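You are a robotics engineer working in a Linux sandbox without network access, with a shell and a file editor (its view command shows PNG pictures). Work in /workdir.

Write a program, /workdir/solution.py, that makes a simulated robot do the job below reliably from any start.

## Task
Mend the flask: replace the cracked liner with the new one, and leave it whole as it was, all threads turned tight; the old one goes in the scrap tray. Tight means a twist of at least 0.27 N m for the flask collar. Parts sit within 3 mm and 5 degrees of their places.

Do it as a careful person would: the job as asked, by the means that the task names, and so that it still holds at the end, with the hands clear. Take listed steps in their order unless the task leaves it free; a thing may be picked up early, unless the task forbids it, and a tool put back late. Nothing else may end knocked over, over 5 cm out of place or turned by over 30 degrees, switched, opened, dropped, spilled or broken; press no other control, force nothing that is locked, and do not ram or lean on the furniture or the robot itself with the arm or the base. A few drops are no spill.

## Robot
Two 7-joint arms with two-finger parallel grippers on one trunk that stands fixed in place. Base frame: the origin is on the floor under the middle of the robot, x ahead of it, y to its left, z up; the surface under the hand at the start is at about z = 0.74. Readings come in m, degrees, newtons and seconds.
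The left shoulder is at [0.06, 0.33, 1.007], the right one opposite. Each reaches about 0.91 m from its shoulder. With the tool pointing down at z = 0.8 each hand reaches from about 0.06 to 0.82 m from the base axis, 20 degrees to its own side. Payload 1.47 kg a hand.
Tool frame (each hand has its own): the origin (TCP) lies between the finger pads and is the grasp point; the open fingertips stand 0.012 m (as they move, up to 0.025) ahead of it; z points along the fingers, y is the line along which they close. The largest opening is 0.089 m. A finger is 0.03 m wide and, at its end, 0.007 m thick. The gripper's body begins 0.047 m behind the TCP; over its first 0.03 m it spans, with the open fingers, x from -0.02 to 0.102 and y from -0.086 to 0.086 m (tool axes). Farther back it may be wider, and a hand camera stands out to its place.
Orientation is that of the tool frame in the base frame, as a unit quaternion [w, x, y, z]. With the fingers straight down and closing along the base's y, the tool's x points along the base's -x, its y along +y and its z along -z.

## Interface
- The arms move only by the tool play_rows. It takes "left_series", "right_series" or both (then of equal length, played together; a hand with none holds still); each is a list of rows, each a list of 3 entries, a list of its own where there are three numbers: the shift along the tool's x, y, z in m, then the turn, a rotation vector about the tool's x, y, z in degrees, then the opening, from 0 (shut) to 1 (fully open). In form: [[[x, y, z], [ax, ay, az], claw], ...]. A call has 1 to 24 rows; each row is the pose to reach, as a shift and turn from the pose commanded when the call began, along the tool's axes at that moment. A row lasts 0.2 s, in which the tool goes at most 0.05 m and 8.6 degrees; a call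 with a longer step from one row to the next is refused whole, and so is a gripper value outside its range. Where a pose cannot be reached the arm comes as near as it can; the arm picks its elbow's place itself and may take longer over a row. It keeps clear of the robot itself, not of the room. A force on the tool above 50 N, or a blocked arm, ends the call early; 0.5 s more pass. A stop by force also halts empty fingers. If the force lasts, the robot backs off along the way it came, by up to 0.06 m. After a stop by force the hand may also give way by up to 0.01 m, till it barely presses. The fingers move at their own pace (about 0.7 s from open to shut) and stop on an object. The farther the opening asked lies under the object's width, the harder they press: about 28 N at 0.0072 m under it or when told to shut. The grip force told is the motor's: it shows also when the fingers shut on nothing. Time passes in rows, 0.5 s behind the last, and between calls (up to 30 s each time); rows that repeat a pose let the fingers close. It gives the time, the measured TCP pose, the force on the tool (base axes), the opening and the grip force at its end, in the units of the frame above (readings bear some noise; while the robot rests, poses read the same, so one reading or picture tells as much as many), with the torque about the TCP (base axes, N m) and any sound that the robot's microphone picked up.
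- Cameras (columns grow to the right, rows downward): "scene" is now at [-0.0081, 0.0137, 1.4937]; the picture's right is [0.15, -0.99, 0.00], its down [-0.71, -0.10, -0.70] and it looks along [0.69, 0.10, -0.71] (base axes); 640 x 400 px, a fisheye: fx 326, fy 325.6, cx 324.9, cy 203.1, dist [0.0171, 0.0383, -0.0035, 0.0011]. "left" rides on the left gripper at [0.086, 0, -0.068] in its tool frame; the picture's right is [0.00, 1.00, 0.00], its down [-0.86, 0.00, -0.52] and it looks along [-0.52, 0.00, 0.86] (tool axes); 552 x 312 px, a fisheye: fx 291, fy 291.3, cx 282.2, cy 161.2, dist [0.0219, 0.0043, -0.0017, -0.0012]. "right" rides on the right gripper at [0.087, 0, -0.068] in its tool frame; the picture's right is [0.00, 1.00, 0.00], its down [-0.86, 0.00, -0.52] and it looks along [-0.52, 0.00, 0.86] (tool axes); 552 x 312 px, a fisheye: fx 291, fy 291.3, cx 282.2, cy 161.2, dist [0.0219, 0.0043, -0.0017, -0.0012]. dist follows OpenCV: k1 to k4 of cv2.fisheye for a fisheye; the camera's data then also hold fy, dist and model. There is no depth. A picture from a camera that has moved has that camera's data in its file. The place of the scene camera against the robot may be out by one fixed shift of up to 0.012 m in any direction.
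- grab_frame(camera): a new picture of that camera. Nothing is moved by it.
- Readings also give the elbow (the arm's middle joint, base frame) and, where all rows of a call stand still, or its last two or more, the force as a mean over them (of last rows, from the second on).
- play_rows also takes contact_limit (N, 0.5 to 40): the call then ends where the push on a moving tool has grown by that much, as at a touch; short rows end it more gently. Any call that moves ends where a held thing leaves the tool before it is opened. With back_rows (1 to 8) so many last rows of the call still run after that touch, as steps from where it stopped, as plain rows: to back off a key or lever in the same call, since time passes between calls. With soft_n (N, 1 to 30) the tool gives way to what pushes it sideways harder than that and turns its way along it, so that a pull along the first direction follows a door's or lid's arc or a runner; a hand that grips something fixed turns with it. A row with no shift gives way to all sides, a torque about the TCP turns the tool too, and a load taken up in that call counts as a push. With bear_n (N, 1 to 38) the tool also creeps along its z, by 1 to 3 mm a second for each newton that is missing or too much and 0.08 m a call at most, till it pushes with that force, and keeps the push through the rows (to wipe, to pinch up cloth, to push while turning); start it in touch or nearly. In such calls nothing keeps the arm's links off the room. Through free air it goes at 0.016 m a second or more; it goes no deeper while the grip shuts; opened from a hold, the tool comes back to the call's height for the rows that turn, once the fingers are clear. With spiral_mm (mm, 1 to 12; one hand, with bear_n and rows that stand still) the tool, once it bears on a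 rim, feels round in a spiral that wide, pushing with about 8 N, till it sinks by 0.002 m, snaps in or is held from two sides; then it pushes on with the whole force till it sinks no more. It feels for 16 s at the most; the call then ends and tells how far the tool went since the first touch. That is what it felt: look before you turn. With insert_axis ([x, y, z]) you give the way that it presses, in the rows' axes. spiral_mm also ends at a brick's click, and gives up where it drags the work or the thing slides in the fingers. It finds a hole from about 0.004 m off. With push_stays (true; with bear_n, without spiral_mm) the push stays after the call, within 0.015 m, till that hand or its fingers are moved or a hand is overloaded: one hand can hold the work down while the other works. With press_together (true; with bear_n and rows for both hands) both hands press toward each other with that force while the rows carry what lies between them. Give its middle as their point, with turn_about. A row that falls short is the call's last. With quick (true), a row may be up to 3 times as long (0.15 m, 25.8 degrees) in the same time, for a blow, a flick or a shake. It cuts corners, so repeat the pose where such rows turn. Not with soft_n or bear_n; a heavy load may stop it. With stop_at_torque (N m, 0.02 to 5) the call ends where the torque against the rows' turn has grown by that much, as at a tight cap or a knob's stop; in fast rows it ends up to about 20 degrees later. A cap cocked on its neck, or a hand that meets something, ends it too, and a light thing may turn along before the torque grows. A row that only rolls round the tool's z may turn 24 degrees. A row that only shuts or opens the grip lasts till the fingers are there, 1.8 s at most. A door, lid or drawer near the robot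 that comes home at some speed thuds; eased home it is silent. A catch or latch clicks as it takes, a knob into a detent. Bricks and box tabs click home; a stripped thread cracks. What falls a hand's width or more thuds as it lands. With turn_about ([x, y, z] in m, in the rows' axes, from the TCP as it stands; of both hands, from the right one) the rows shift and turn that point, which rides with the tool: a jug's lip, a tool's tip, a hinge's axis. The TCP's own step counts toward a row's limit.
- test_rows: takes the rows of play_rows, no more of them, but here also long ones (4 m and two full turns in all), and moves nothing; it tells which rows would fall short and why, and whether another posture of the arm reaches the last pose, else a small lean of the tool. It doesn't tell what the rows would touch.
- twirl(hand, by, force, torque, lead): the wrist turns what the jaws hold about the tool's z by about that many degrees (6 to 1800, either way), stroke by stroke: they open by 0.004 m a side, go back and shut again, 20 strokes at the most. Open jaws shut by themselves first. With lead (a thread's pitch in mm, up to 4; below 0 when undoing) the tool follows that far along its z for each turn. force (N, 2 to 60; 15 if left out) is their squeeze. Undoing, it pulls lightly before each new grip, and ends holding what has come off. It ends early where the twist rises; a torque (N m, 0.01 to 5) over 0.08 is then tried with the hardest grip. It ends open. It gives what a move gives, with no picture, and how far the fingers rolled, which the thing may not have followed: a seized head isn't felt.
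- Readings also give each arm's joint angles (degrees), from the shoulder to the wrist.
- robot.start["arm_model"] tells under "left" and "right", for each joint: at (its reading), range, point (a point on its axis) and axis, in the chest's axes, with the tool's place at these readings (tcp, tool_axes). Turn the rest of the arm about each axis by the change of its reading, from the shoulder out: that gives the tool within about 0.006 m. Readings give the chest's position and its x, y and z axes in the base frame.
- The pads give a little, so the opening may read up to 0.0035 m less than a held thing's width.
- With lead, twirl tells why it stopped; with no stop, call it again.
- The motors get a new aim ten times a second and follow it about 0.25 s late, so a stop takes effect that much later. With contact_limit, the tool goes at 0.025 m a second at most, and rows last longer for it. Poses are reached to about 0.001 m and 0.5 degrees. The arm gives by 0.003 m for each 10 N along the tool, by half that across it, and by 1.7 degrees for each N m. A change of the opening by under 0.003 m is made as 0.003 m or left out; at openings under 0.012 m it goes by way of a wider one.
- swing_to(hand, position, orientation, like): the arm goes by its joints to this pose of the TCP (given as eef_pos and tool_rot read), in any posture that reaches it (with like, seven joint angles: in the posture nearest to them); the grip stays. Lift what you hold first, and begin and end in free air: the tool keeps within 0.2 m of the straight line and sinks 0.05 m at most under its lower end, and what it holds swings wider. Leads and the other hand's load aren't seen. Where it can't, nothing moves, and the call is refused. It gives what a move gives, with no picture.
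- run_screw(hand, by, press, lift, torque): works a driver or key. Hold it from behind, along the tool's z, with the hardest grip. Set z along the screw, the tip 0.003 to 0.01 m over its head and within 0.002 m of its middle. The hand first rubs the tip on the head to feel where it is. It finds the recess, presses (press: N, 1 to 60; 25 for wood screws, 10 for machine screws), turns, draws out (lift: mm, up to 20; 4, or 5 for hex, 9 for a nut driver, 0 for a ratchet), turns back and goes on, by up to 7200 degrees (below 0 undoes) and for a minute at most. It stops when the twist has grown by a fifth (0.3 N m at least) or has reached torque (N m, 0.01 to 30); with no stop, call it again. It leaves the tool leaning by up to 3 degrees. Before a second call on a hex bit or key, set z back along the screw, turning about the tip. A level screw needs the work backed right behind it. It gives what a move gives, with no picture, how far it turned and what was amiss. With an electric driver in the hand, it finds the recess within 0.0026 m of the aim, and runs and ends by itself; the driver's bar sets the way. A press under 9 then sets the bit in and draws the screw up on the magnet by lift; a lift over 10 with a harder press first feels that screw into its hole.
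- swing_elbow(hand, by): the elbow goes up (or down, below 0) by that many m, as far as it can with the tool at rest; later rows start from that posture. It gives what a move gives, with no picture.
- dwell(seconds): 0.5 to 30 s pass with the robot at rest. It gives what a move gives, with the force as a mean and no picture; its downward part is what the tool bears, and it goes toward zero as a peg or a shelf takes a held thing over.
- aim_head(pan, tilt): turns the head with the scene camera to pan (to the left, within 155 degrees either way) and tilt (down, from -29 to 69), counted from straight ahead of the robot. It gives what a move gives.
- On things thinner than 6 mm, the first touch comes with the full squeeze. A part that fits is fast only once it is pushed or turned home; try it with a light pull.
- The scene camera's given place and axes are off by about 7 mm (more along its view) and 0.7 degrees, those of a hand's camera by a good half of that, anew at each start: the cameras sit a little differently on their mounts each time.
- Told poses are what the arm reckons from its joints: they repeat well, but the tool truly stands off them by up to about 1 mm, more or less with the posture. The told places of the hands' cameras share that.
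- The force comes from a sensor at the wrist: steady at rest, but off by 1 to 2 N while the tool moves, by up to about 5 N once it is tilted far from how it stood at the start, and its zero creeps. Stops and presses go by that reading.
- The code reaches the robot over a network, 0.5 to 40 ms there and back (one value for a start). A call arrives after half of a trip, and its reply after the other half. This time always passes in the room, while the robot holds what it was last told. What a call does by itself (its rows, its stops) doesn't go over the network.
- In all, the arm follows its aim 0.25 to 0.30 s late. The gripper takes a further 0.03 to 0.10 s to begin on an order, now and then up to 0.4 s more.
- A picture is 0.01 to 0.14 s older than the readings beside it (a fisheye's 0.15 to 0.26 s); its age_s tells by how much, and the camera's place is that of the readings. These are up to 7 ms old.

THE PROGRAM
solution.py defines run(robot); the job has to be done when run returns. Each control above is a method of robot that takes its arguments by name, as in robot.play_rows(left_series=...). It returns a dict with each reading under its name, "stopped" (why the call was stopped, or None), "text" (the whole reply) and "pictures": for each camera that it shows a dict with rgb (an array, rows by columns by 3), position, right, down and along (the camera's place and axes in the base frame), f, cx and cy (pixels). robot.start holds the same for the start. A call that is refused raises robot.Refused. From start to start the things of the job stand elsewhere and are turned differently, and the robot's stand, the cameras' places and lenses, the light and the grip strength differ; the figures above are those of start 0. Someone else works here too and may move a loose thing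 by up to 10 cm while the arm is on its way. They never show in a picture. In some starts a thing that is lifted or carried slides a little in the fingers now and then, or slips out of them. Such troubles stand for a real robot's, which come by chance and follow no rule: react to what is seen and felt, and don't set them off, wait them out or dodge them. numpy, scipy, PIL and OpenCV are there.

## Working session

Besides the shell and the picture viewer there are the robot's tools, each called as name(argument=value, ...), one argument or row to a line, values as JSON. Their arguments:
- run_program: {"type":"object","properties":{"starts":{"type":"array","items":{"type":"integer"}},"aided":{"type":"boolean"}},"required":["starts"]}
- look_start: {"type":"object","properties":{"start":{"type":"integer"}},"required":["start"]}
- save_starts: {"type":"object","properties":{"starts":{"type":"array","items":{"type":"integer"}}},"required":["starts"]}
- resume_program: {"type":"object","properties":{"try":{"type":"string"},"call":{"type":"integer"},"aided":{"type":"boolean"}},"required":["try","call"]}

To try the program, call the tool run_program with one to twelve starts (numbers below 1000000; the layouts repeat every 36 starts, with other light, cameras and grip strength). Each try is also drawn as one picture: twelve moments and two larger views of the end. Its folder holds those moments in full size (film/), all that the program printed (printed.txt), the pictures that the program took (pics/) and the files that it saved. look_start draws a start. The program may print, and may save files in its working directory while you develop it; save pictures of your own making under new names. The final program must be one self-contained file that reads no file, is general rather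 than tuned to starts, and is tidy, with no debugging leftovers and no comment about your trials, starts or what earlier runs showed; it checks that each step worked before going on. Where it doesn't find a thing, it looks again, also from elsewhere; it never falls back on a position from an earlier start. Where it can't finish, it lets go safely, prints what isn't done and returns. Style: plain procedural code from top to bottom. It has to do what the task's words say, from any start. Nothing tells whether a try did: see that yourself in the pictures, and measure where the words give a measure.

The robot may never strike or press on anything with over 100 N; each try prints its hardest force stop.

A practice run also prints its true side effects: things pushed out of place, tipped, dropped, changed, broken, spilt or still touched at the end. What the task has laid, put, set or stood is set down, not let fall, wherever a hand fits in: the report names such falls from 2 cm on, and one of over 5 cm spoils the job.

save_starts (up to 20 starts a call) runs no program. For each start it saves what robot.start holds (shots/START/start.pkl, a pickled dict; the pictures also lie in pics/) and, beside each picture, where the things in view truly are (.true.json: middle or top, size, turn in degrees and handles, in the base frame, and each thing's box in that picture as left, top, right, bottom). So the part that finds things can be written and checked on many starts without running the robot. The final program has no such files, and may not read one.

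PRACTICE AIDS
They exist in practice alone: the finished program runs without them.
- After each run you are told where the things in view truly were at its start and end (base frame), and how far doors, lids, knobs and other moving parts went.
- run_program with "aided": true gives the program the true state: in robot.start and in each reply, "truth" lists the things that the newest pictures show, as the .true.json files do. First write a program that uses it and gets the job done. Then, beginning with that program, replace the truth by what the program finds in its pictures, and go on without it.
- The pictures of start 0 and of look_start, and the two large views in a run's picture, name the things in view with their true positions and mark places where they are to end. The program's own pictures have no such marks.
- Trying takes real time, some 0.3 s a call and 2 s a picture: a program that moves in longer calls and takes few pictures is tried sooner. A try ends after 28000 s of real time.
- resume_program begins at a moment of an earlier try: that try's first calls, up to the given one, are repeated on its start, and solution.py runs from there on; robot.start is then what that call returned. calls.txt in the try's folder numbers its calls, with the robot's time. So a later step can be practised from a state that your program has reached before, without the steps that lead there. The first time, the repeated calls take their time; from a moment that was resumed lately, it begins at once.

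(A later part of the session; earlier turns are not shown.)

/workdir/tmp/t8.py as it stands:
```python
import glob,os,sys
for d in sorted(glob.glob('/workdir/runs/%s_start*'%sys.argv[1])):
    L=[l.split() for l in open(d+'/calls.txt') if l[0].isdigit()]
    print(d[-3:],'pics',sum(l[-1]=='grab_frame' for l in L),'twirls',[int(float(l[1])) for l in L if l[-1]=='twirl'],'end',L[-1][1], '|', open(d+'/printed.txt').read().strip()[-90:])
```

View /workdir/tmp/m.png

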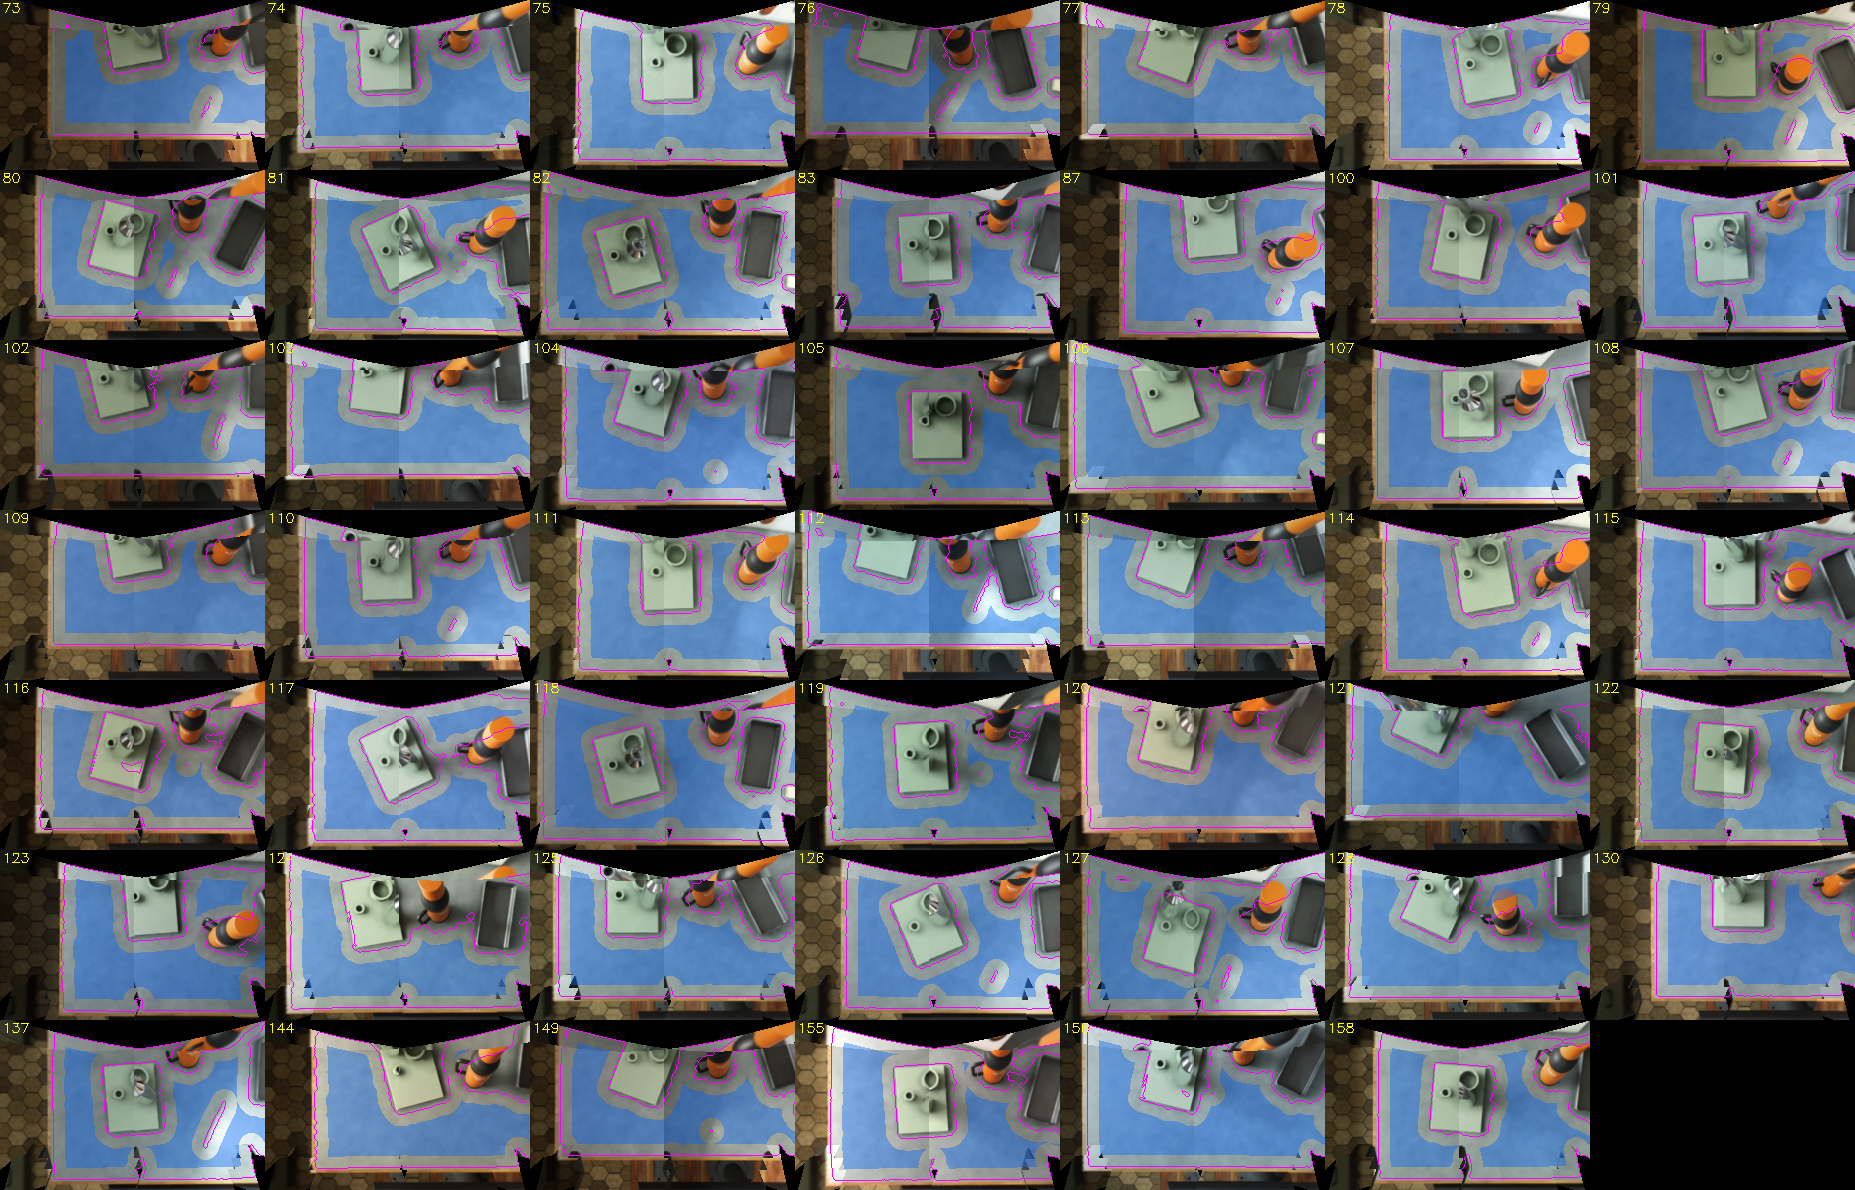

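```bash
cd /workdir; sed -n 400,900p solution.py
```

```text
    step = 2.5 * np.mean([np.linalg.norm(v.eye - top) / v.focal[0] for v in views])
    cell = step * (np.mgrid[:13, :13, :1].reshape(3, -1).T - [6, 6, 0])
    count = int(np.ceil(radius / (13 * step) - 0.5))
    found = []
    for tile in 13 * step * np.mgrid[-count:count + 1, -count:count + 1, :1].reshape(3, -1).T:
        if np.linalg.norm(tile) < radius + 9 * step:
            scores = best_views([match(v, outline(names, origin + tile, axis, v.eye), cell, 1.5) for v in views])
            for place in taken:
                scores[np.linalg.norm((origin + tile + cell - place)[:, :2], axis=1) < 0.05] = -1
            found.append((origin + tile + cell[scores.argmax()], scores.max()))
    return sorted(found, key=lambda f: -f[1])


def search(views, names, near, radius, taken=()):
    """The best place for upright parts within radius of near, and how well they match there."""
    rough = scan(views, names, near, UP, radius, taken)[:3 + len(views)]
    return max((settle(views, names, origin) for origin, _ in rough), key=lambda f: f[1])


def lowest(thing, axis):
    """The height of a thing's lowest point over its origin."""
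    radii, heights = profile(thing)
    return (heights * axis[2] - radii * np.hypot(axis[0], axis[1])).min()


def resting_poses(thing, spot):
    """The ways (origin, axis) in which a thing may rest on a level top with its middle over this spot."""
    axes = [UP] if part_of(thing) in ('liner', 'seal') else [UP, -UP]
    axes += [unit(heading(degrees) + UP * np.tan(np.radians(slope)))
             for slope in ways(thing).lies for degrees in range(0, 360, 20)]
    return [(at_height(spot - axis * mid_height(thing), spot[2] - lowest(thing, axis)), axis) for axis in axes]


def perched_poses(thing, foot):
    """The ways (origin, axis) in which a thing may have come down on the flask that stands here."""
    axes = [UP] + [turn(tilt * heading(degrees)) @ UP for tilt in (16, 34) for degrees in range(0, 360, 40)]
    return [(foot + UP * (mid_height(thing) + z) - axis * mid_height(thing), axis)
            for z in np.linspace(0, max(ways(thing).entry, 0.04), 8) for axis in axes]


def settle_freely(views, thing, origin, axis):
    """A thing's pose, refined from a close guess, with its match and the weight of the edges that speak for it."""
    height, across = mid_height(thing), frame(axis, np.array([0.9, 0.3, 0.2]))[:, :2]

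    def pose(x):
        tilted = unit(axis + across @ x[3:])
        moved = origin + x[:3] + height * (axis - tilted)
        return at_height(moved, max(moved[2], TABLE - 0.001 - lowest(thing, tilted))), tilted

    origin, axis = pose(fit(lambda x: [(v, [thing], *pose(x)) for v in views], [0.01, 0.01, 0.01, 0.2, 0.2]))
    shapes = [outline([thing], origin, axis, v.eye) for v in views]
    scores = np.array([match(v, shape)[0] for v, shape in zip(views, shapes)])
    return SimpleNamespace(origin=origin, axis=axis, middle=origin + height * axis, score=best_views(scores),
                           weight=(scores - 0.3) @ [len(shape[0]) for shape in shapes])


def likeliest(views, thing, poses, radius, taken):
    """The likeliest pose of a thing, from these poses shifted level by up to radius, but not to the places taken."""
    rough = [(*scan(views, [thing], origin, axis, radius, [p - axis * mid_height(thing) for p in taken])[0], axis)
             for origin, axis in poses]
    rough.sort(key=lambda r: -r[1])
    return max((settle_freely(views, thing, origin, axis) for origin, _, axis in rough[:6]), key=lambda f: f.weight)


def search_freely(views, thing, poses, radius, taken=()):
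    """Like likeliest, with a second thought on which way a lying liner or the cup points."""
    found = likeliest(views, thing, poses, radius, taken)
    if part_of(thing) == 'liner' and found.axis[2] < 0.5:
        axes = [heading(bearing(found.axis) + degrees) for degrees in (-6, 0, 6, 174, 180, 186)]
        return likeliest(views, thing, [(found.middle - a * mid_height(thing), a) for a in axes], 0.045, taken)
    if thing == 'cup' and is_reversed(views, found):
        return settle_freely(views, thing, 2 * found.middle - found.origin, -found.axis)
    return found


def is_reversed(views, cup):
    """Whether the dark inside of the cup shows at the other end than its outline suggests."""
    basis, length = frame(cup.axis, np.array([0.9, 0.3, 0.2])), np.ptp(profile('cup')[1])
    doubt = 0
    for view in views:
        skin = sample(view.rgb, pixels(view, cup.middle + circle(0.026, 0)[0] @ basis.T))[:, 0]
        for sign in (-1, 1):
            end = cup.middle + sign * length / 2 * cup.axis
            inside = sample(view.rgb, pixels(view, end + circle(0.014, 0)[0] @ basis.T))[:, 0]
            facing = max(sign * unit(view.eye - end) @ cup.axis - 0.1, 0)
            doubt += sign * facing * (0.72 - np.median(inside) / (np.percentile(skin, 80) + 1))
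    return doubt > 0


def mounting_error(sightings, names):
    """How a hand camera truly sits, from differently turned (view, flask origin) pairs; the flask's place and match."""
    views, origins = zip(*sightings)
    middle = np.mean(origins, axis=0)
    marks = [outline(names, origin, UP, v.eye)[0] - origin for v, origin in sightings]
    spread = np.array([0.004] * 3 + [0.5] * 3 + [0.02] * 2)

    def misses(x):
        x = x * spread
        return np.concatenate([x / spread] + [
            (pixels(remounted(v, x), middle + [*x[6:], 0] + m[::8]) - pixels(v, origin + m[::8])).ravel() / 3
            for v, origin, m in zip(views, origins, marks)])

    rough = least_squares(misses, np.zeros(8)).x * spread
    x = rough + fit(lambda d: [(remounted(v, rough + d), names, middle + [*(rough + d)[6:], 0], UP) for v in views],
                    spread, (5, 3, 2, 2))
    origin = middle + [*x[6:], 0]
    views = [remounted(v, x) for v in views]
    return x[:6], origin, np.mean([match(v, outline(names, origin, UP, v.eye)) for v in views])


def handle_bearing(sightings):
    """The direction in which the handle points, from (view, flask origin) pairs."""
    path = np.array([(0.046, 0.028), (0.074, 0.028), (0.081, 0.036), (0.081, 0.099), (0.074, 0.107), (0.046, 0.107)])
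    bearings = np.arange(0, 360, 3)
    scores = np.zeros(len(bearings))
    for view, origin in sightings:
        for i, degrees in enumerate(bearings):
            corners = path[:, :1] * heading(degrees) + path[:, 1:] * UP
            bars = [np.linspace(corners[k], corners[k + 1], n) for k, n in ((0, 6), (2, 14), (4, 6))]
            line, along = np.concatenate(bars), np.concatenate([np.tile(unit(b[1] - b[0]), (len(b), 1)) for b in bars])
            shown = ~hidden_by(WHOLE, line, view.eye - origin)
            line, along = origin + line[shown], along[shown]
            if len(line):
                side = 0.006 * unit(np.cross(along, view.eye - line))
                shape = np.concatenate([line + side, line - side]), np.tile(along, (2, 1)), [('black', line)]
                scores[i] += shown.mean() * match(view, shape, blur=1.0)[0]
    return bearings[ndimage.gaussian_filter1d(scores, 1, mode='wrap').argmax()]


def ground_grid(z):
    """Points of the level plane in front of the robot, a map cell apart."""
    x, y = np.mgrid[0.1:1.05:CELL, -0.6:0.9:CELL]
    return np.dstack([x, y, z + 0 * x])


def guess_tray(view, near, radius):
    """The rough middle of the tray, the bearing of its long side and how well it matches. The robot's own stand,
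    which is as dark, is left out."""
    grid = ground_grid(TRAY_RIM)
    allowed = (np.linalg.norm((grid - near)[..., :2], axis=-1) < radius) & (grid[..., 0] > 0.3)
    seen = in_sight(view, grid)
    rgb = sample(view.rgb, pixels(view, grid))
    gx, gy = cv2.Sobel(rgb, -1, 0, 1) / 8, cv2.Sobel(rgb, -1, 1, 0) / 8
    xx, xy, yy = (gx * gx).sum(2), (gx * gy).sum(2), (gy * gy).sum(2)
    grain = [(g * seen / (xx + yy + 4 * view.noise)).astype(np.float32) for g in (xx - yy, 2 * xy)]
    dark = (is_colour(rgb, 'black') & seen).astype(np.float32)
    u, v = np.mgrid[-36:37, -36:37] * CELL
    best = SimpleNamespace(score=-1)
    for degrees in range(-90, 90, 3):
        cos, sin = heading(degrees)[:2]
        a, b = np.abs(u * cos + v * sin) - TRAY[0], np.abs(v * cos - u * sin) - TRAY[1]
        ends, sides = [np.exp(-((c + 0.003) / 0.005) ** 2) * (d < -0.01) for c, d in ((a, b), (b, a))]
        inside = (np.maximum(a, b) < -0.025) * 1.0
        along = grain[0] * (cos * cos - sin * sin) + grain[1] * 2 * cos * sin
        score = (0.4 * cv2.filter2D(along, -1, ends / ends.sum()) - 0.6 * cv2.filter2D(along, -1, sides / sides.sum()))
        score = score * (0.5 + 0.5 * cv2.filter2D(dark, -1, inside / inside.sum())) * allowed
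        if score.max() > best.score:
            best = SimpleNamespace(middle=grid.reshape(-1, 3)[score.argmax()], bearing=degrees, score=score.max())
    return best


def tray_outline(middle, degrees, eye):
    """The edges of the tray that show against the table: the far walls' rims and the near walls' feet."""
    points, tangents = [], []
    for wall in range(4):
        out, along = heading(degrees + 90 * wall), heading(degrees + 90 * wall + 90)
        centre = middle + TRAY[wall % 2] * out
        z = TABLE if out @ (eye - centre) > 0 else TRAY_RIM
        points.append(at_height(centre, z) + np.linspace(-0.8, 0.8, 25)[:, None] * TRAY[1 - wall % 2] * along)
        tangents.append(np.tile(along, (25, 1)))
    return np.concatenate(points), np.concatenate(tangents), []


def find_tray(view, near, radius):
    """The tray within radius of near, with its outline set on the picture's edges."""
    tray = guess_tray(view, near, radius)
    shifts = np.mgrid[-20:21, -20:21, :1].reshape(3, -1).T * 0.002
    bearings = tray.bearing + np.arange(-3, 4)
    scores = np.array([match(view, tray_outline(tray.middle, degrees, view.eye), shifts, 0.8) for degrees in bearings])
    turned, shifted = np.unravel_index(scores.argmax(), scores.shape)
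    tray.middle, tray.bearing = tray.middle + shifts[shifted], bearings[turned]
    return tray


def bare_table(view, near):
    """The map cells that this picture shows as bare table: the largest plain patch around a point on it."""
    grid = ground_grid(TABLE)
    uv = pixels(view, grid)
    soft = cv2.GaussianBlur(np.log(view.rgb + 10), (0, 0), 1.0)
    slope = np.sqrt((cv2.Sobel(soft, -1, 1, 0) ** 2 + cv2.Sobel(soft, -1, 0, 1) ** 2).mean(2)) / 8
    plain = (sample(cv2.dilate(slope, np.ones((2, 2))), uv)[..., 0] < 0.022) & in_sight(view, grid)
    patches = ndimage.label(ndimage.binary_opening(plain, iterations=2))[0]
    around = patches[np.linalg.norm((grid - near)[..., :2], axis=-1) < 0.25]
    return patches == np.bincount(around[around > 0], minlength=2).argmax()


def parts_board(view):
    """The map cells of the board, whose edge may be faint: the largest patch that is greener than the table."""
    grid = ground_grid(TABLE)
    seen = in_sight(view, grid)
    tint = sample(cv2.GaussianBlur(np.log(view.rgb + 10), (0, 0), 2.0), pixels(view, grid)) @ [-0.5, 1, -0.5]
    usual = np.median(tint[seen & (np.linalg.norm((grid - view.eye)[..., :2], axis=-1) < 0.35)])
    patches = ndimage.label(ndimage.binary_opening(seen & (tint > usual + 0.04), iterations=3))[0]
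    return (patches > 0) & (patches == np.bincount(patches[patches > 0], minlength=2).argmax())


# ---------------------------------------------------------------- moving

def tool(hand):
    w, x, y, z = now.reading[hand + '_tool_rot']
    return np.array(now.reading[hand + '_eef_pos'], float), Rotation.from_quat([x, y, z, w]).as_matrix()


def width(hand):
    return now.reading[hand + '_gripper_width']


def pointing(degrees, lean=0):
    """Fingers down, with the camera on the side of this bearing; leaning lifts the fingertips toward that side."""
    return frame(heading(degrees) * np.sin(np.radians(lean)) - UP * np.cos(np.radians(lean)), heading(degrees))


def sideways(degrees, lift=0):
    """Fingers level, or lifted by an angle, and the camera on top, for a hand that comes from this bearing."""
    return frame(UP * np.tan(np.radians(lift)) - heading(degrees), UP)


def outward(p, hand='left'):
    return bearing(p - SHOULDER[hand])


def move(hand, p, R=None, step=0.04, touch=None, **options):
    """Moves the tool straight to a pose, ending at a touch of so many newtons. Tells whether it got there."""
    p0, R0 = now.aim[hand]
    R = R0 if R is None else R
    shift, spin = (p - p0) @ R0, Rotation.from_matrix(R0.T @ R).as_rotvec(degrees=True)
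    count = int(np.ceil(max(np.linalg.norm(shift) / step, np.linalg.norm(spin) / 7.5, 1) - 1e-6))
    shares = np.arange(1, min(count, 24) + 1) / count
    rows = [[(shift * s).tolist(), (spin * s).tolist(), now.opening[hand] / WIDE] for s in shares]
    if touch:
        options['contact_limit'] = touch
    now.reading = now.robot.play_rows(**{hand + '_series': rows}, **options)
    share = shares[-1]
    if now.reading['stopped'] and shift @ shift > 1e-8:
        share = (tool(hand)[0] - p0) @ (p - p0) / (shift @ shift)
    now.aim[hand] = p0 + share * (p - p0), R0 @ turn(spin * share)
    astray = (np.linalg.norm(tool(hand)[0] - now.aim[hand][0]) > 0.012
              or np.linalg.norm(tool(hand)[1] - now.aim[hand][1]) > 0.2)
    if astray:
        now.aim[hand] = tool(hand)
    check_hold(hand)
    if now.reading['stopped'] or astray:
        return False
    return count <= 24 or move(hand, p, R, step, **options)


def check_hold(hand):
    held = now.held[hand]
    if held and ('left the' in (now.reading['stopped'] or '') or width(hand) < held.width - 0.008):
        now.held[hand] = None
        raise Astray('the %s left the hand' % held.thing)


def shift_by(hand, offset, **options):
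    return move(hand, now.aim[hand][0] + offset, **options)


def rise_to(z, **options):
    p = now.aim['left'][0]
    return p[2] >= z or move('left', at_height(p, z), **options)


def arm_pose(hand, joints):
    """The tool's position and orientation at these joint angles."""
    start = now.robot.start
    model = start['arm_model'][hand]
    turns = turn(unit(np.array(model['axis'])) * (joints - np.array(model['at']))[:, None])
    p, R = np.array(start['chest position']), np.array(start['chest axes']).T
    for point, Q in zip(np.array(model['point']), turns):
        p, R = p + R @ (point - Q @ point), R @ Q
    return p + R @ model['tcp'], R @ np.array(model['tool_axes']).T


def posture(hand, p, R, like=None):
    """Joint angles near to like that reach a pose, or None."""
    if like is None:
        like = [-outward(p), -10, 0, 110, 0, 70, wrap(bearing(R[:, 0]) - outward(p))]
    low, high = (np.array(now.robot.start['arm_model'][hand]['range']) + [8, -8]).T
    like = np.clip(like, low + 1, high - 1)

    def misses(joints):
        q, Q = arm_pose(hand, joints)
        return np.concatenate([1000 * (q - p), 300 * Rotation.from_matrix(Q @ R.T).as_rotvec(), 0.01 * (joints - like)])

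    result = least_squares(misses, like, bounds=(low, high), max_nfev=60)
    return result.x if np.linalg.norm(result.fun[:6]) < 1 else None


def swing(hand, p, R, like=None):
    """Takes a hand through free air to a pose, in a posture well inside the joints' ranges."""
    joints = posture(hand, p, R, like)
    if joints is None:
        return False
    x, y, z, w = Rotation.from_matrix(R).as_quat().tolist()
    try:
        now.reading = now.robot.swing_to(hand=hand, position=[float(v) for v in p], orientation=[w, x, y, z],
                                         like=joints.tolist())
    except now.robot.Refused:
        return False
    now.aim[hand] = tool(hand) if now.reading['stopped'] else (np.array(p, float), R)
    return not now.reading['stopped']


def grip(hand, opening):
    now.opening[hand] = min(opening, WIDE)
    now.reading = now.robot.play_rows(**{hand + '_series': [[[0, 0, 0], [0, 0, 0], now.opening[hand] / WIDE]]})


def release(hand, opening):
    now.held[hand] = None
    grip(hand, opening)


def pause():
    now.reading = now.robot.dwell(seconds=0.5)


def load():
    """The weight on the left wrist, up to a constant."""
    pause()
    return -now.reading['left_mean force'][2]


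def look(camera):
    pause()
    picture = now.robot.grab_frame(camera=camera)['pictures'][camera]
    if camera == 'scene':
        return develop(picture)
    return remounted(develop(picture, tool(camera), width(camera)), now.mount[camera])


# ---------------------------------------------------------------- places and paths

def from_tray(points):
    """How far points lie outside the tray's rim; below zero inside it."""
    along = heading(now.tray.bearing)
    offset = points - now.tray.middle
    a, b = np.abs(offset @ along) - TRAY[0], np.abs(offset @ np.cross(UP, along)) - TRAY[1]
    return np.hypot(np.maximum(a, 0), np.maximum(b, 0)) + np.minimum(np.maximum(a, b), 0)


def from_line(points, a, b):
    way = (b - a)[..., :2]
    offset = (points - a)[..., :2]
    share = np.clip((offset * way).sum(-1) / ((way * way).sum(-1) + 1e-9), 0, 1)
    return np.linalg.norm(offset - share[..., None] * way, axis=-1)


def bare_spots(radius):
    """Points of the table with at least this much bare table around them."""
    return ground_grid(TABLE)[::2, ::2][ndimage.distance_transform_edt(now.bare)[::2, ::2] * CELL > radius]


def from_edge(points):
    """How far points lie from the table's near and left edges."""
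    table = bare_spots(0)
    return np.minimum(points[:, 0] - table[:, 0].min(), table[:, 1].max() - points[:, 1])


def obstacles(but=()):
    """What stands about, the flask and the right hand at it, as upright cylinders (x, y, radius, top)."""
    things = [(origin, extent(t)[0], origin[2] + extent(t)[2]) for t, origin in now.places.items() if t not in but]
    if 'flask' not in but:
        things += [(now.flask, 0.045, TABLE + max(extent(t)[2] for t in now.stack)),
                   (now.flask + 0.07 * heading(now.handle), 0.025, TABLE + 0.115)]
    if 'right hand' not in but and apart(tool('right')[0], now.flask) < 0.1:
        across = heading(now.side + 90)
        things += [(now.flask + back * heading(now.side) + aside * across, radius, TABLE + top)
                   for back, aside, radius, top in ((0.015, 0.04, 0.025, 0.1), (0.015, -0.04, 0.025, 0.1),
                                                    (0.07, 0.055, 0.035, 0.11), (0.07, -0.055, 0.035, 0.11),
                                                    (0.08, 0, 0.045, 0.19), (0.14, 0, 0.07, 0.19),
                                                    (0.21, 0, 0.07, 0.19), (0.28, 0, 0.07, 0.25))]
    return np.array([(p[0], p[1], radius, top) for p, radius, top in things]).reshape(-1, 4)


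def hand_hull(opening):
    """Points on the outside of a hand, in its tool frame: twelve on the fingers, then its body and wrist."""
    fingers = [(x, side * (opening / 2 + out), z) for x in (-0.015, 0.015) for side in (-1, 1)
               for out, z in ((0.007, finger_reach(opening)), (0.017, 0.005), (0.025, -0.02))]
    body = np.mgrid[-0.02:0.03:3j, -0.086:0.086:9j, -0.047:-0.077:2j].reshape(3, -1).T
    camera = np.mgrid[0.054:0.102:3j, -0.035:0.035:3j, -0.047:-0.077:2j].reshape(3, -1).T
    wrist = [circle(r, z, 0.03)[0] for r, z in ((0.055, -0.11), (0.055, -0.16), (0.09, -0.2), (0.135, -0.245))]
    return np.concatenate([fingers, body, camera] + wrist)


def left_hull():
    """Points on the outside of the left hand and of what it holds, in its tool frame."""
    held, points = now.held['left'], hand_hull(width('left'))
    if not held:
        return points
    rims = np.concatenate([circle(r, h, 0.015)[0] for r, h in profile(held.thing).T])
    return np.concatenate([points, held.origin + rims @ frame(held.axis, np.array([0.1, 0.9, 0.2])).T])


def room_around(points, cylinders):
    """The least gap between points and upright cylinders."""
    x, y, radius, top = cylinders.T
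    return np.maximum(np.hypot(points[:, :1] - x, points[:, 1:2] - y) - radius, points[:, 2:] - top).min(initial=1)


def clear_height(p, R):
    """The height at which the left hand, with what it holds, is well clear of all that stands near this place."""
    points = at_height(p, 0) + left_hull() @ R.T
    x, y, radius, top = obstacles().T
    near = np.hypot(points[:, :1] - x, points[:, 1:2] - y) < radius + 0.025
    return (np.where(near, top + 0.02, TABLE + 0.05).max(1) - points[:, 2]).max()


def go_to(p, R):
    """Brings the left hand to a pose from above, over all that is in its way, turning it as its wrist allows."""
    if not now.held['left'] and apart(now.aim['left'][0], p) > 0.05:
        rise_to(1.03)
        swing('left', at_height(p, max(p[2], 1.03)), R)
    p0, R0 = now.aim['left']
    roll = wrap(bearing(R[:, 0]) - outward(p)) - now.reading['left_joint angles'][6] + outward(p) - outward(p0)
    roll += wrap(bearing(R[:, 0]) - bearing(R0[:, 0]) - roll)
    lean = Rotation.from_matrix(R0.T @ turn(-UP * roll) @ R).as_rotvec(degrees=True)
    legs = int(np.ceil(max((apart(p0, p) - 0.012) / 0.07, (abs(roll) - 5) / 90, (np.linalg.norm(lean) - 5) / 90, 0)))
    poses = [(p0 + s * (p - p0), turn(UP * roll * s) @ R0 @ turn(lean * s)) for s in np.linspace(0, 1, 3 * legs + 1)]
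    heights = ndimage.maximum_filter1d([max(clear_height(*pose), min(p0[2], p[2])) for pose in poses], 7)
    if legs:
        rise_to(heights[0], step=0.02)
    for q, Q in [(at_height(q, z), Q) for (q, Q), z in zip(poses, heights)][3::3] + [(p, R)]:
        if not move('left', q, Q, step=0.025):
            break
    else:
        if abs(now.reading['left_joint angles'][4]) < 75:
            return
    rise_to(1.1, step=0.02)
    if not (swing('left', at_height(p, max(p[2], 1.1)), R) and move('left', p, R, step=0.025)):
        raise Stuck('the left hand could not get to where it was needed')


def hand_bearing(thing, origin):
    """The bearing for the left hand's camera that leaves most room for taking a thing here, and that room."""
    way, cylinders = ways(thing), obstacles([thing])
    hull = hand_hull(max(way.gape, 0.06)) + [0, way.beside, 0]
    rolls = np.arange(-140, 141, 10)
    room = np.array([room_around(origin + UP * way.grip + hull @ pointing(outward(origin) + roll).T, cylinders)
                     for roll in rolls])
    handy = now.reading['left_joint angles'][6] if now.held['left'] else -90
    best = (np.minimum(room, 0.035) - 2e-5 * np.abs(rolls - handy)).argmax()
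    return outward(origin) + rolls[best], room[best]


def work_spot(avoid=None):
    """A clear place for the flask that both hands reach well, as far as need be from a point to avoid."""
    spots = bare_spots(0.055)
    shoulder = at_height(SHOULDER['right'], TABLE)
    wrists = spots + 0.15 * unit(shoulder - spots)
    good = ((spots[:, 0] > 0.36) & (from_tray(spots) > 0.09) & (from_tray(wrists) > 0.07)
            & (np.linalg.norm(spots - shoulder, axis=1) > 0.5))
    for thing, origin in now.places.items():
        good &= from_line(origin, spots, wrists) > (0.19 if part_of(thing) == 'liner' else 0.13)
    cost = np.linalg.norm(spots - [0.44, 0.08, TABLE], axis=1)
    good &= cost < 0.2
    if avoid is not None:
        cost -= 5 * np.minimum(from_line(avoid, spots, wrists), 0.25)
    if not good.any():
        raise Stuck('there is no clear spot to work at')
    return spots[good][cost[good].argmin()]


def parking_room(thing, spots):
    """By how much a thing on these spots keeps clear of the right arm, of other things and of their ways."""
    tall = part_of(thing) == 'liner'
    room = [from_line(spots, now.flask, now.flask + heading(now.side)) - 0.19, spots[..., 1] - now.flask[1] + 0.02]
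    if tall:
        room.append(3 * (from_line(spots, now.flask, now.home) - 0.17))
    for other, origin in now.places.items():
        gap = 0.17 if tall or part_of(other) == 'liner' else extent(thing)[0] + extent(other)[0] + 0.045
        room.append(np.linalg.norm((spots - origin)[..., :2], axis=-1) - gap)
        if tall and part_of(other) == 'liner':
            room += [from_line(spots, now.flask, origin) - 0.13, from_line(origin, now.flask, spots) - 0.13]
    return np.min(room, axis=0)


def parking_spot(thing, lean=None):
    """A spot of bare table near the flask, and well away from the table's edge, with room for a thing and for the
    hand, also if that leans by so much."""
    radius, foot, _ = extent(thing)
    tall = part_of(thing) == 'liner'
    nearest, farthest = (0.45, 0.66) if lean is not None else (0.40, 0.72) if tall else (0.27, 0.60)
    spots = bare_spots(max(radius + 0.025, 0.05))
    reach = np.linalg.norm((spots - SHOULDER['left'])[:, :2], axis=1)
    spots = spots[(reach > nearest) & (reach < farthest)]
    cost = np.linalg.norm(spots - now.flask, axis=1) + 20 * np.maximum(-parking_room(thing, spots), 0)
    cost += np.maximum(ways(thing).berth - from_edge(spots), 0)
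    for spot in spots[np.argsort(cost)[:600]]:
        if lean is None:
            hand_room = 0.03 if tall else hand_bearing(thing, spot - UP * foot)[1]
```

run_program(
  starts=[204,205,206,207,208,209,210,211,212,213,214,215],
)

```text
start 204: the program ran to its end; ended at 1053 s after 579 calls; force stops 0; side effects: none; picture: runs/062_start204/film.png
truly, at the start (base frame, m): flask shell middle [0.664, 0.131, 0.808], turned -79.0 degrees; new liner middle [0.704, 0.484, 0.838], turned -125.0 degrees; flask cup middle [0.669, 0.109, 0.939], turned -79.0 degrees; flask collar middle [0.669, 0.109, 0.898], turned -79.0 degrees; scrap tray top [0.616, -0.065, 0.744], turned -95.0 degrees; soap bar middle [0.44, -0.21, 0.751], turned -97.0 degrees; brass frog middle [0.58, -0.33, 0.776], turned -93.0 degrees
truly, at the end (base frame, m): flask shell middle [0.664, 0.126, 0.808], turned -79.0 degrees; flask cup middle [0.669, 0.105, 0.939], turned -78.0 degrees; flask collar middle [0.668, 0.105, 0.898], turned -23.0 degrees; cracked liner middle [0.618, -0.066, 0.833], turned -69.0 degrees; scrap tray top [0.616, -0.065, 0.744], turned -95.0 degrees; brass frog middle [0.58, -0.33, 0.776], turned -93.0 degrees
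The flask is mended and the old liner is in the scrap tray.

start 205: the program ran to its end; ended at 897 s after 488 calls; force stops 0; side effects: none; picture: runs/062_start205/film.png
truly, at the start (base frame, m): flask shell middle [0.6, 0.012, 0.808], turned -88.0 degrees; new liner middle [0.538, 0.312, 0.838], turned -32.0 degrees; flask cup middle [0.6, -0.01, 0.939], turned -88.0 degrees; flask collar middle [0.6, -0.01, 0.898], turned -88.0 degrees; scrap tray top [0.565, -0.166, 0.744], turned -78.0 degrees
truly, at the end (base frame, m): flask shell middle [0.601, 0.008, 0.808], turned -89.0 degrees; flask cup middle [0.601, -0.014, 0.939], turned -75.0 degrees; flask collar middle [0.602, -0.013, 0.898], turned -50.0 degrees; cracked liner middle [0.565, -0.165, 0.833], turned -83.0 degrees; brass frog middle [0.53, -0.48, 0.776], turned -93.0 degrees; soap bar middle [0.39, -0.36, 0.751], turned -97.0 degrees
The flask is mended and the old liner is in the scrap tray.

start 206: the program ran to its end; ended at 1497 s after 914 calls; force stops 0; side effects: none; picture: runs/062_start206/film.png
truly, at the start (base frame, m): flask shell middle [0.525, 0.165, 0.808], turned -66.0 degrees; new liner middle [0.575, 0.344, 0.838], turned -24.0 degrees; flask cup middle [0.534, 0.145, 0.939], turned -66.0 degrees; flask collar middle [0.534, 0.145, 0.898], turned -66.0 degrees; scrap tray top [0.536, -0.061, 0.744], turned -112.0 degrees; soap bar middle [0.44, -0.26, 0.751], turned -97.0 degrees; scrap tray middle [0.536, -0.061, 0.755], turned -112.0 degrees
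truly, at the end (base frame, m): flask shell middle [0.524, 0.162, 0.808], turned -62.0 degrees; flask cup middle [0.534, 0.143, 0.939], turned 166.0 degrees; flask collar middle [0.534, 0.142, 0.898], turned -24.0 degrees; cracked liner middle [0.529, -0.059, 0.833], turned -72.0 degrees; brass frog middle [0.58, -0.38, 0.776], turned -93.0 degrees; soap bar middle [0.44, -0.26, 0.751], turned -97.0 degrees
The flask is mended and the old liner is in the scrap tray.

start 207: the program ran to its end; ended at 897 s after 499 calls; force stops 0; side effects: none; picture: runs/062_start207/film.png
truly, at the start (base frame, m): flask shell middle [0.607, 0.226, 0.808], turned -84.0 degrees; new liner middle [0.659, 0.442, 0.838], turned -72.0 degrees; flask cup middle [0.61, 0.204, 0.939], turned -84.0 degrees; flask collar middle [0.61, 0.204, 0.898], turned -84.0 degrees; scrap tray top [0.61, 0.026, 0.744], turned -75.0 degrees; soap bar middle [0.39, -0.16, 0.751], turned -97.0 degrees; scrap tray middle [0.61, 0.026, 0.755], turned -75.0 degrees; brass frog middle [0.53, -0.28, 0.776], turned -93.0 degrees
truly, at the end (base frame, m): flask shell middle [0.611, 0.223, 0.808], turned -84.0 degrees; flask cup middle [0.613, 0.201, 0.939], turned -85.0 degrees; flask collar middle [0.613, 0.201, 0.898], turned -42.0 degrees; cracked liner middle [0.61, 0.023, 0.833], turned -71.0 degrees; scrap tray top [0.61, 0.026, 0.744], turned -75.0 degrees; brass frog middle [0.53, -0.28, 0.776], turned -93.0 degrees; ironing board middle [0.8, -0.7, 0.439], turned 180.0 degrees
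The flask is mended and the old liner is in the scrap tray.

start 208: the program ran to its end; ended at 1011 s after 538 calls; force stops 0; side effects: none; picture: runs/062_start208/film.png
truly, at the start (base frame, m): flask shell middle [0.558, 0.045, 0.808], turned -108.0 degrees; new liner middle [0.668, 0.34, 0.838], turned 118.0 degrees; flask cup middle [0.552, 0.024, 0.939], turned -108.0 degrees; flask collar middle [0.552, 0.024, 0.898], turned -108.0 degrees; scrap tray top [0.62, -0.146, 0.744], turned -72.0 degrees; soap bar middle [0.44, -0.31, 0.751], turned -97.0 degrees
truly, at the end (base frame, m): flask shell middle [0.56, 0.041, 0.808], turned -109.0 degrees; flask cup middle [0.553, 0.02, 0.939], turned -109.0 degrees; flask collar middle [0.553, 0.021, 0.898], turned -57.0 degrees; cracked liner middle [0.587, -0.16, 0.833], turned -98.0 degrees; scrap tray top [0.62, -0.146, 0.744], turned -72.0 degrees; brass frog middle [0.58, -0.43, 0.776], turned -93.0 degrees; soap bar middle [0.44, -0.31, 0.751], turned -97.0 degrees
The flask is mended and the old liner is in the scrap tray.

start 209: the program ran to its end; ended at 919 s after 496 calls; force stops 0; side effects: none; picture: runs/062_start209/film.png
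truly, at the start (base frame, m): flask shell middle [0.677, 0.166, 0.808], turned -66.0 degrees; new liner middle [0.53, 0.309, 0.838], turned 16.0 degrees; flask cup middle [0.686, 0.146, 0.939], turned -66.0 degrees; flask collar middle [0.686, 0.146, 0.898], turned -66.0 degrees; scrap tray top [0.628, -0.18, 0.744], turned -93.0 degrees; flask board middle [0.525, 0.373, 0.754], turned -86.0 degrees
truly, at the end (base frame, m): flask shell middle [0.669, 0.149, 0.808], turned -51.0 degrees; flask cup middle [0.682, 0.131, 0.939], turned -50.0 degrees; flask collar middle [0.682, 0.132, 0.898], turned -5.0 degrees; cracked liner middle [0.565, -0.176, 0.833], turned -77.0 degrees; scrap tray top [0.628, -0.18, 0.744], turned -93.0 degrees; brass frog middle [0.53, -0.43, 0.776], turned -93.0 degrees; scrap tray middle [0.628, -0.18, 0.755], turned -93.0 degrees
The flask is mended and the old liner is in the scrap tray.

start 210: the program ran to its end; ended at 1054 s after 598 calls; force stops 0; side effects: none; picture: runs/062_start210/film.png
truly, at the start (base frame, m): flask shell middle [0.652, 0.121, 0.808], turned -42.0 degrees; new liner middle [0.662, 0.357, 0.838], turned 4.0 degrees; flask cup middle [0.668, 0.106, 0.939], turned -42.0 degrees; flask collar middle [0.668, 0.106, 0.898], turned -42.0 degrees; scrap tray top [0.679, -0.144, 0.744], turned -91.0 degrees; soap bar middle [0.49, -0.26, 0.751], turned -97.0 degrees
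truly, at the end (base frame, m): flask shell middle [0.651, 0.124, 0.808], turned -42.0 degrees; flask cup middle [0.667, 0.11, 0.939], turned -42.0 degrees; flask collar middle [0.667, 0.11, 0.898], turned 7.0 degrees; cracked liner middle [0.611, -0.144, 0.833], turned -56.0 degrees; scrap tray top [0.679, -0.144, 0.744], turned -91.0 degrees; brass frog middle [0.63, -0.38, 0.776], turned -93.0 degrees; soap bar middle [0.49, -0.26, 0.751], turned -97.0 degrees
The flask is mended and the old liner is in the scrap tray.

start 211: the program ran to its end; ended at 855 s after 483 calls; force stops 0; side effects: none; picture: runs/062_start211/film.png
truly, at the start (base frame, m): flask shell middle [0.672, 0.172, 0.808], turned -41.0 degrees; new liner middle [0.743, 0.391, 0.838], turned -97.0 degrees; flask cup middle [0.688, 0.158, 0.939], turned -41.0 degrees; flask collar middle [0.688, 0.158, 0.898], turned -41.0 degrees; scrap tray top [0.705, -0.069, 0.744], turned -86.0 degrees
truly, at the end (base frame, m): flask shell middle [0.673, 0.171, 0.808], turned -41.0 degrees; flask cup middle [0.69, 0.156, 0.939], turned -52.0 degrees; flask collar middle [0.689, 0.156, 0.898], turned 13.0 degrees; cracked liner middle [0.655, -0.076, 0.833], turned -43.0 degrees; brass frog middle [0.63, -0.33, 0.776], turned -93.0 degrees; soap bar middle [0.49, -0.21, 0.751], turned -97.0 degrees
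The flask is mended and the old liner is in the scrap tray.

start 212: the program ran to its end; ended at 1182 s after 657 calls; force stops 0; side effects: none; picture: runs/062_start212/film.png
truly, at the start (base frame, m): flask shell middle [0.647, 0.175, 0.808], turned -118.0 degrees; new liner middle [0.601, 0.408, 0.838], turned -158.0 degrees; flask cup middle [0.637, 0.156, 0.939], turned -118.0 degrees; flask collar middle [0.637, 0.156, 0.898], turned -118.0 degrees; scrap tray top [0.571, -0.102, 0.744], turned -96.0 degrees; soap bar middle [0.39, -0.26, 0.751], turned -97.0 degrees; scrap tray middle [0.571, -0.102, 0.755], turned -96.0 degrees
truly, at the end (base frame, m): flask shell middle [0.648, 0.172, 0.808], turned -116.0 degrees; flask cup middle [0.639, 0.153, 0.939], turned -116.0 degrees; flask collar middle [0.639, 0.153, 0.898], turned -74.0 degrees; cracked liner middle [0.577, -0.104, 0.833], turned -112.0 degrees; scrap tray top [0.571, -0.102, 0.744], turned -96.0 degrees; brass frog middle [0.53, -0.38, 0.776], turned -93.0 degrees
The flask is mended and the old liner is in the scrap tray.

start 213: the program ran to its end; ended at 914 s after 506 calls; force stops 0; side effects: none; picture: runs/062_start213/film.png
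truly, at the start (base frame, m): flask shell middle [0.662, 0.106, 0.808], turned -105.0 degrees; new liner middle [0.562, 0.372, 0.838], turned -172.0 degrees; flask cup middle [0.656, 0.085, 0.939], turned -105.0 degrees; flask collar middle [0.656, 0.085, 0.898], turned -105.0 degrees; scrap tray top [0.607, -0.098, 0.744], turned -102.0 degrees; flask board middle [0.495, 0.33, 0.754], turned -90.0 degrees
truly, at the end (base frame, m): flask shell middle [0.665, 0.103, 0.808], turned -105.0 degrees; flask cup middle [0.66, 0.081, 0.939], turned -115.0 degrees; flask collar middle [0.659, 0.082, 0.898], turned -22.0 degrees; cracked liner middle [0.602, -0.097, 0.833], turned -96.0 degrees; brass frog middle [0.53, -0.38, 0.776], turned -93.0 degrees
The flask is mended and the old liner is in the scrap tray.

start 214: the program ran to its end; ended at 1169 s after 550 calls; force stops 0; side effects: none; picture: runs/062_start214/film.png
truly, at the start (base frame, m): flask shell middle [0.692, 0.23, 0.808], turned -93.0 degrees; new liner middle [0.7, 0.453, 0.838], turned -72.0 degrees; flask cup middle [0.691, 0.208, 0.939], turned -93.0 degrees; flask collar middle [0.691, 0.208, 0.898], turned -93.0 degrees; scrap tray top [0.674, -0.005, 0.744], turned -102.0 degrees; soap bar middle [0.44, -0.16, 0.751], turned -97.0 degrees
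truly, at the end (base frame, m): flask shell middle [0.685, 0.228, 0.808], turned -86.0 degrees; flask cup middle [0.687, 0.206, 0.939], turned -102.0 degrees; flask collar middle [0.686, 0.207, 0.898], turned -83.0 degrees; cracked liner middle [0.672, -0.004, 0.833], turned -73.0 degrees; scrap tray top [0.674, -0.005, 0.744], turned -102.0 degrees; brass frog middle [0.58, -0.28, 0.776], turned -93.0 degrees
The flask is mended and the old liner is in the scrap tray.

start 215: the program ran to its end; ended at 909 s after 495 calls; force stops 0; side effects: none; picture: runs/062_start215/film.png
truly, at the start (base frame, m): flask shell middle [0.576, 0.123, 0.808], turned -81.0 degrees; new liner middle [0.55, 0.276, 0.838], turned 121.0 degrees; flask cup middle [0.579, 0.101, 0.939], turned -81.0 degrees; flask collar middle [0.579, 0.101, 0.898], turned -81.0 degrees; scrap tray top [0.564, -0.163, 0.744], turned -77.0 degrees; scrap tray middle [0.564, -0.163, 0.755], turned -77.0 degrees; soap bar middle [0.39, -0.31, 0.751], turned -97.0 degrees
truly, at the end (base frame, m): flask shell middle [0.579, 0.119, 0.808], turned -88.0 degrees; flask cup middle [0.58, 0.097, 0.939], turned 68.0 degrees; flask collar middle [0.58, 0.097, 0.898], turned -40.0 degrees; cracked liner middle [0.566, -0.162, 0.833], turned -81.0 degrees; scrap tray top [0.564, -0.163, 0.744], turned -77.0 degrees; brass frog middle [0.53, -0.43, 0.776], turned -93.0 degrees
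The flask is mended and the old liner is in the scrap tray.
```

```bash
cd /workdir; md5sum solution.py; cp solution.py tmp/final_062.py; rm -rf tmp/src_062; cp -r src tmp/src_062; python3 tmp/t8.py 062; cat tmp/ver.py; cat tmp/ver2.py; cat tmp/odd.py; python3 tmp/ver.py 062; python3 tmp/ver2.py 062
```

```text
75135b3c471bb980a0a8868a0d8d16f7  solution.py
204 pics 68 twirls [273, 305, 654, 679] end 1052.6 | The flask is mended and the old liner is in the scrap tray.
205 pics 56 twirls [273, 305, 658, 684] end 897.0 | The flask is mended and the old liner is in the scrap tray.
206 pics 133 twirls [265, 296, 641, 666] end 1496.9 | The flask is mended and the old liner is in the scrap tray.
207 pics 56 twirls [270, 301, 661, 686] end 896.6 | The flask is mended and the old liner is in the scrap tray.
208 pics 65 twirls [399, 431, 775, 800] end 1010.7 | The flask is mended and the old liner is in the scrap tray.
209 pics 55 twirls [285, 317, 670, 696] end 918.6 | The flask is mended and the old liner is in the scrap tray.
210 pics 63 twirls [272, 304, 811, 836] end 1053.8 | The flask is mended and the old liner is in the scrap tray.
211 pics 55 twirls [282, 299, 632, 657] end 855.2 | The flask is mended and the old liner is in the scrap tray.
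212 pics 77 twirls [276, 307, 871, 896] end 1181.8 | The flask is mended and the old liner is in the scrap tray.
213 pics 56 twirls [277, 309, 668, 693] end 913.6 | The flask is mended and the old liner is in the scrap tray.
214 pics 60 twirls [277, 309, 430, 499, 539, 925, 950] end 1168.6 | The flask is mended and the old liner is in the scrap tray.
215 pics 56 twirls [274, 306, 670, 695] end 909.3 | The flask is mended and the old liner is in the scrap tray.
# ver.py RUN : per start: empty shell, new liner + seal, stopper, end view
import sys,glob,cv2,json,numpy as np
tiles=[]
for d in sorted(glob.glob('/workdir/runs/%s_start*'%sys.argv[1])):
    P=[(f,json.load(open(f[:-4]+'.json'))) for f in sorted(glob.glob(d+'/pics/*_left.png'),key=lambda f:int(f.split('/')[-1].split('_')[0]))]
    row=[]
    for z in (0.999,1.049,1.075):
        c=[f for f,j in P if abs(j['position'][2]-z)<0.003 and abs(j['along'][2]+0.858)<0.012 and j['position'][1]<0.15]
        im=cv2.imread(c[-1])[30:270,160:400] if c else np.zeros((240,240,3),np.uint8)
        row.append(cv2.resize(im,(170,170),interpolation=cv2.INTER_AREA))
    e=cv2.imread(d+'/film.png')[600:1000,0:640]
    row.append(cv2.resize(e[40:340,120:600],(272,170),interpolation=cv2.INTER_AREA))
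    r=np.hstack(row); cv2.putText(r,d.split('start')[1],(3,16),0,0.6,(0,255,255),2); tiles.append(r)
while len(tiles)%2: tiles.append(tiles[0]*0)
cv2.imwrite('/workdir/tmp/m.png',np.vstack([np.hstack(tiles[i:i+2]) for i in range(0,len(tiles),2)]))
# ver2.py RUN : the look at the flask's top before the collar is fetched (seal should be on the neck)
import sys,glob,cv2,json,numpy as np
tiles=[]
for d in sorted(glob.glob('/workdir/runs/%s_start*'%sys.argv[1])):
    L=[l.split() for l in open(d+'/calls.txt') if l[0].isdigit()]
    tw=[i for i,l in enumerate(L) if l[-1]=='twirl']
    P=[(f,json.load(open(f[:-4]+'.json'))) for f in sorted(glob.glob(d+'/pics/*.png'),key=lambda f:int(f.split('/')[-1].split('_')[0])) if '/000_' not in f]
    n=sum(l[-1]=='grab_frame' for l in L[:tw[-1]])
    c=[f for f,j in P[:n] if 1.04<j['position'][2]<1.058 and j['position'][1]<0.15 and j['position'][0]<0.45 and 'left' in f]
    r=cv2.imread(c[-1])[40:250,180:390]; cv2.putText(r,d.split('start')[1],(3,16),0,0.6,(0,255,255),2); tiles.append(r)
while len(tiles)%6: tiles.append(tiles[0]*0)
cv2.imwrite('/workdir/tmp/m2.png',np.vstack([np.hstack(tiles[i:i+6]) for i in range(0,len(tiles),6)]))
# odd.py run... : pictures round the start of each recovery (first wide or tilted look after the survey)
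import sys,glob,cv2,json,numpy as np
rows=[]
for run in sys.argv[1:]:
    P=[(f,json.load(open(f[:-4]+'.json'))) for f in sorted(glob.glob('/workdir/runs/%s/pics/*.png'%run),key=lambda f:int(f.split('/')[-1].split('_')[0])) if '/000_' not in f]
    odd=[i for i,(f,j) in enumerate(P) if i>8 and 'left' in f and j['position'][2]>1.2 and not ('scene' in P[i-1][0] or 'scene' in P[i-2][0] or 'scene' in P[i-3][0]) and i<len(P)-1]
    odd+=[i for i,(f,j) in enumerate(P) if i>8 and 'right' in f]
    odd=sorted(odd); firsts=[i for k,i in enumerate(odd) if k==0 or i-odd[k-1]>6]
    print(run,firsts,len(P))
    for i in firsts:
        r=[]
        for f,_ in (P[max(i-5,0):i+4]+P[-1:]*9)[:9]:
            im=cv2.resize(cv2.imread(f),(220,124),interpolation=cv2.INTER_AREA); cv2.putText(im,run[-3:]+' '+f.split('/')[-1][:3],(2,12),0,0.42,(0,255,255),1); r.append(im)
        rows.append(np.hstack(r))
cv2.imwrite('/workdir/tmp/m.png',np.vstack(rows))
```

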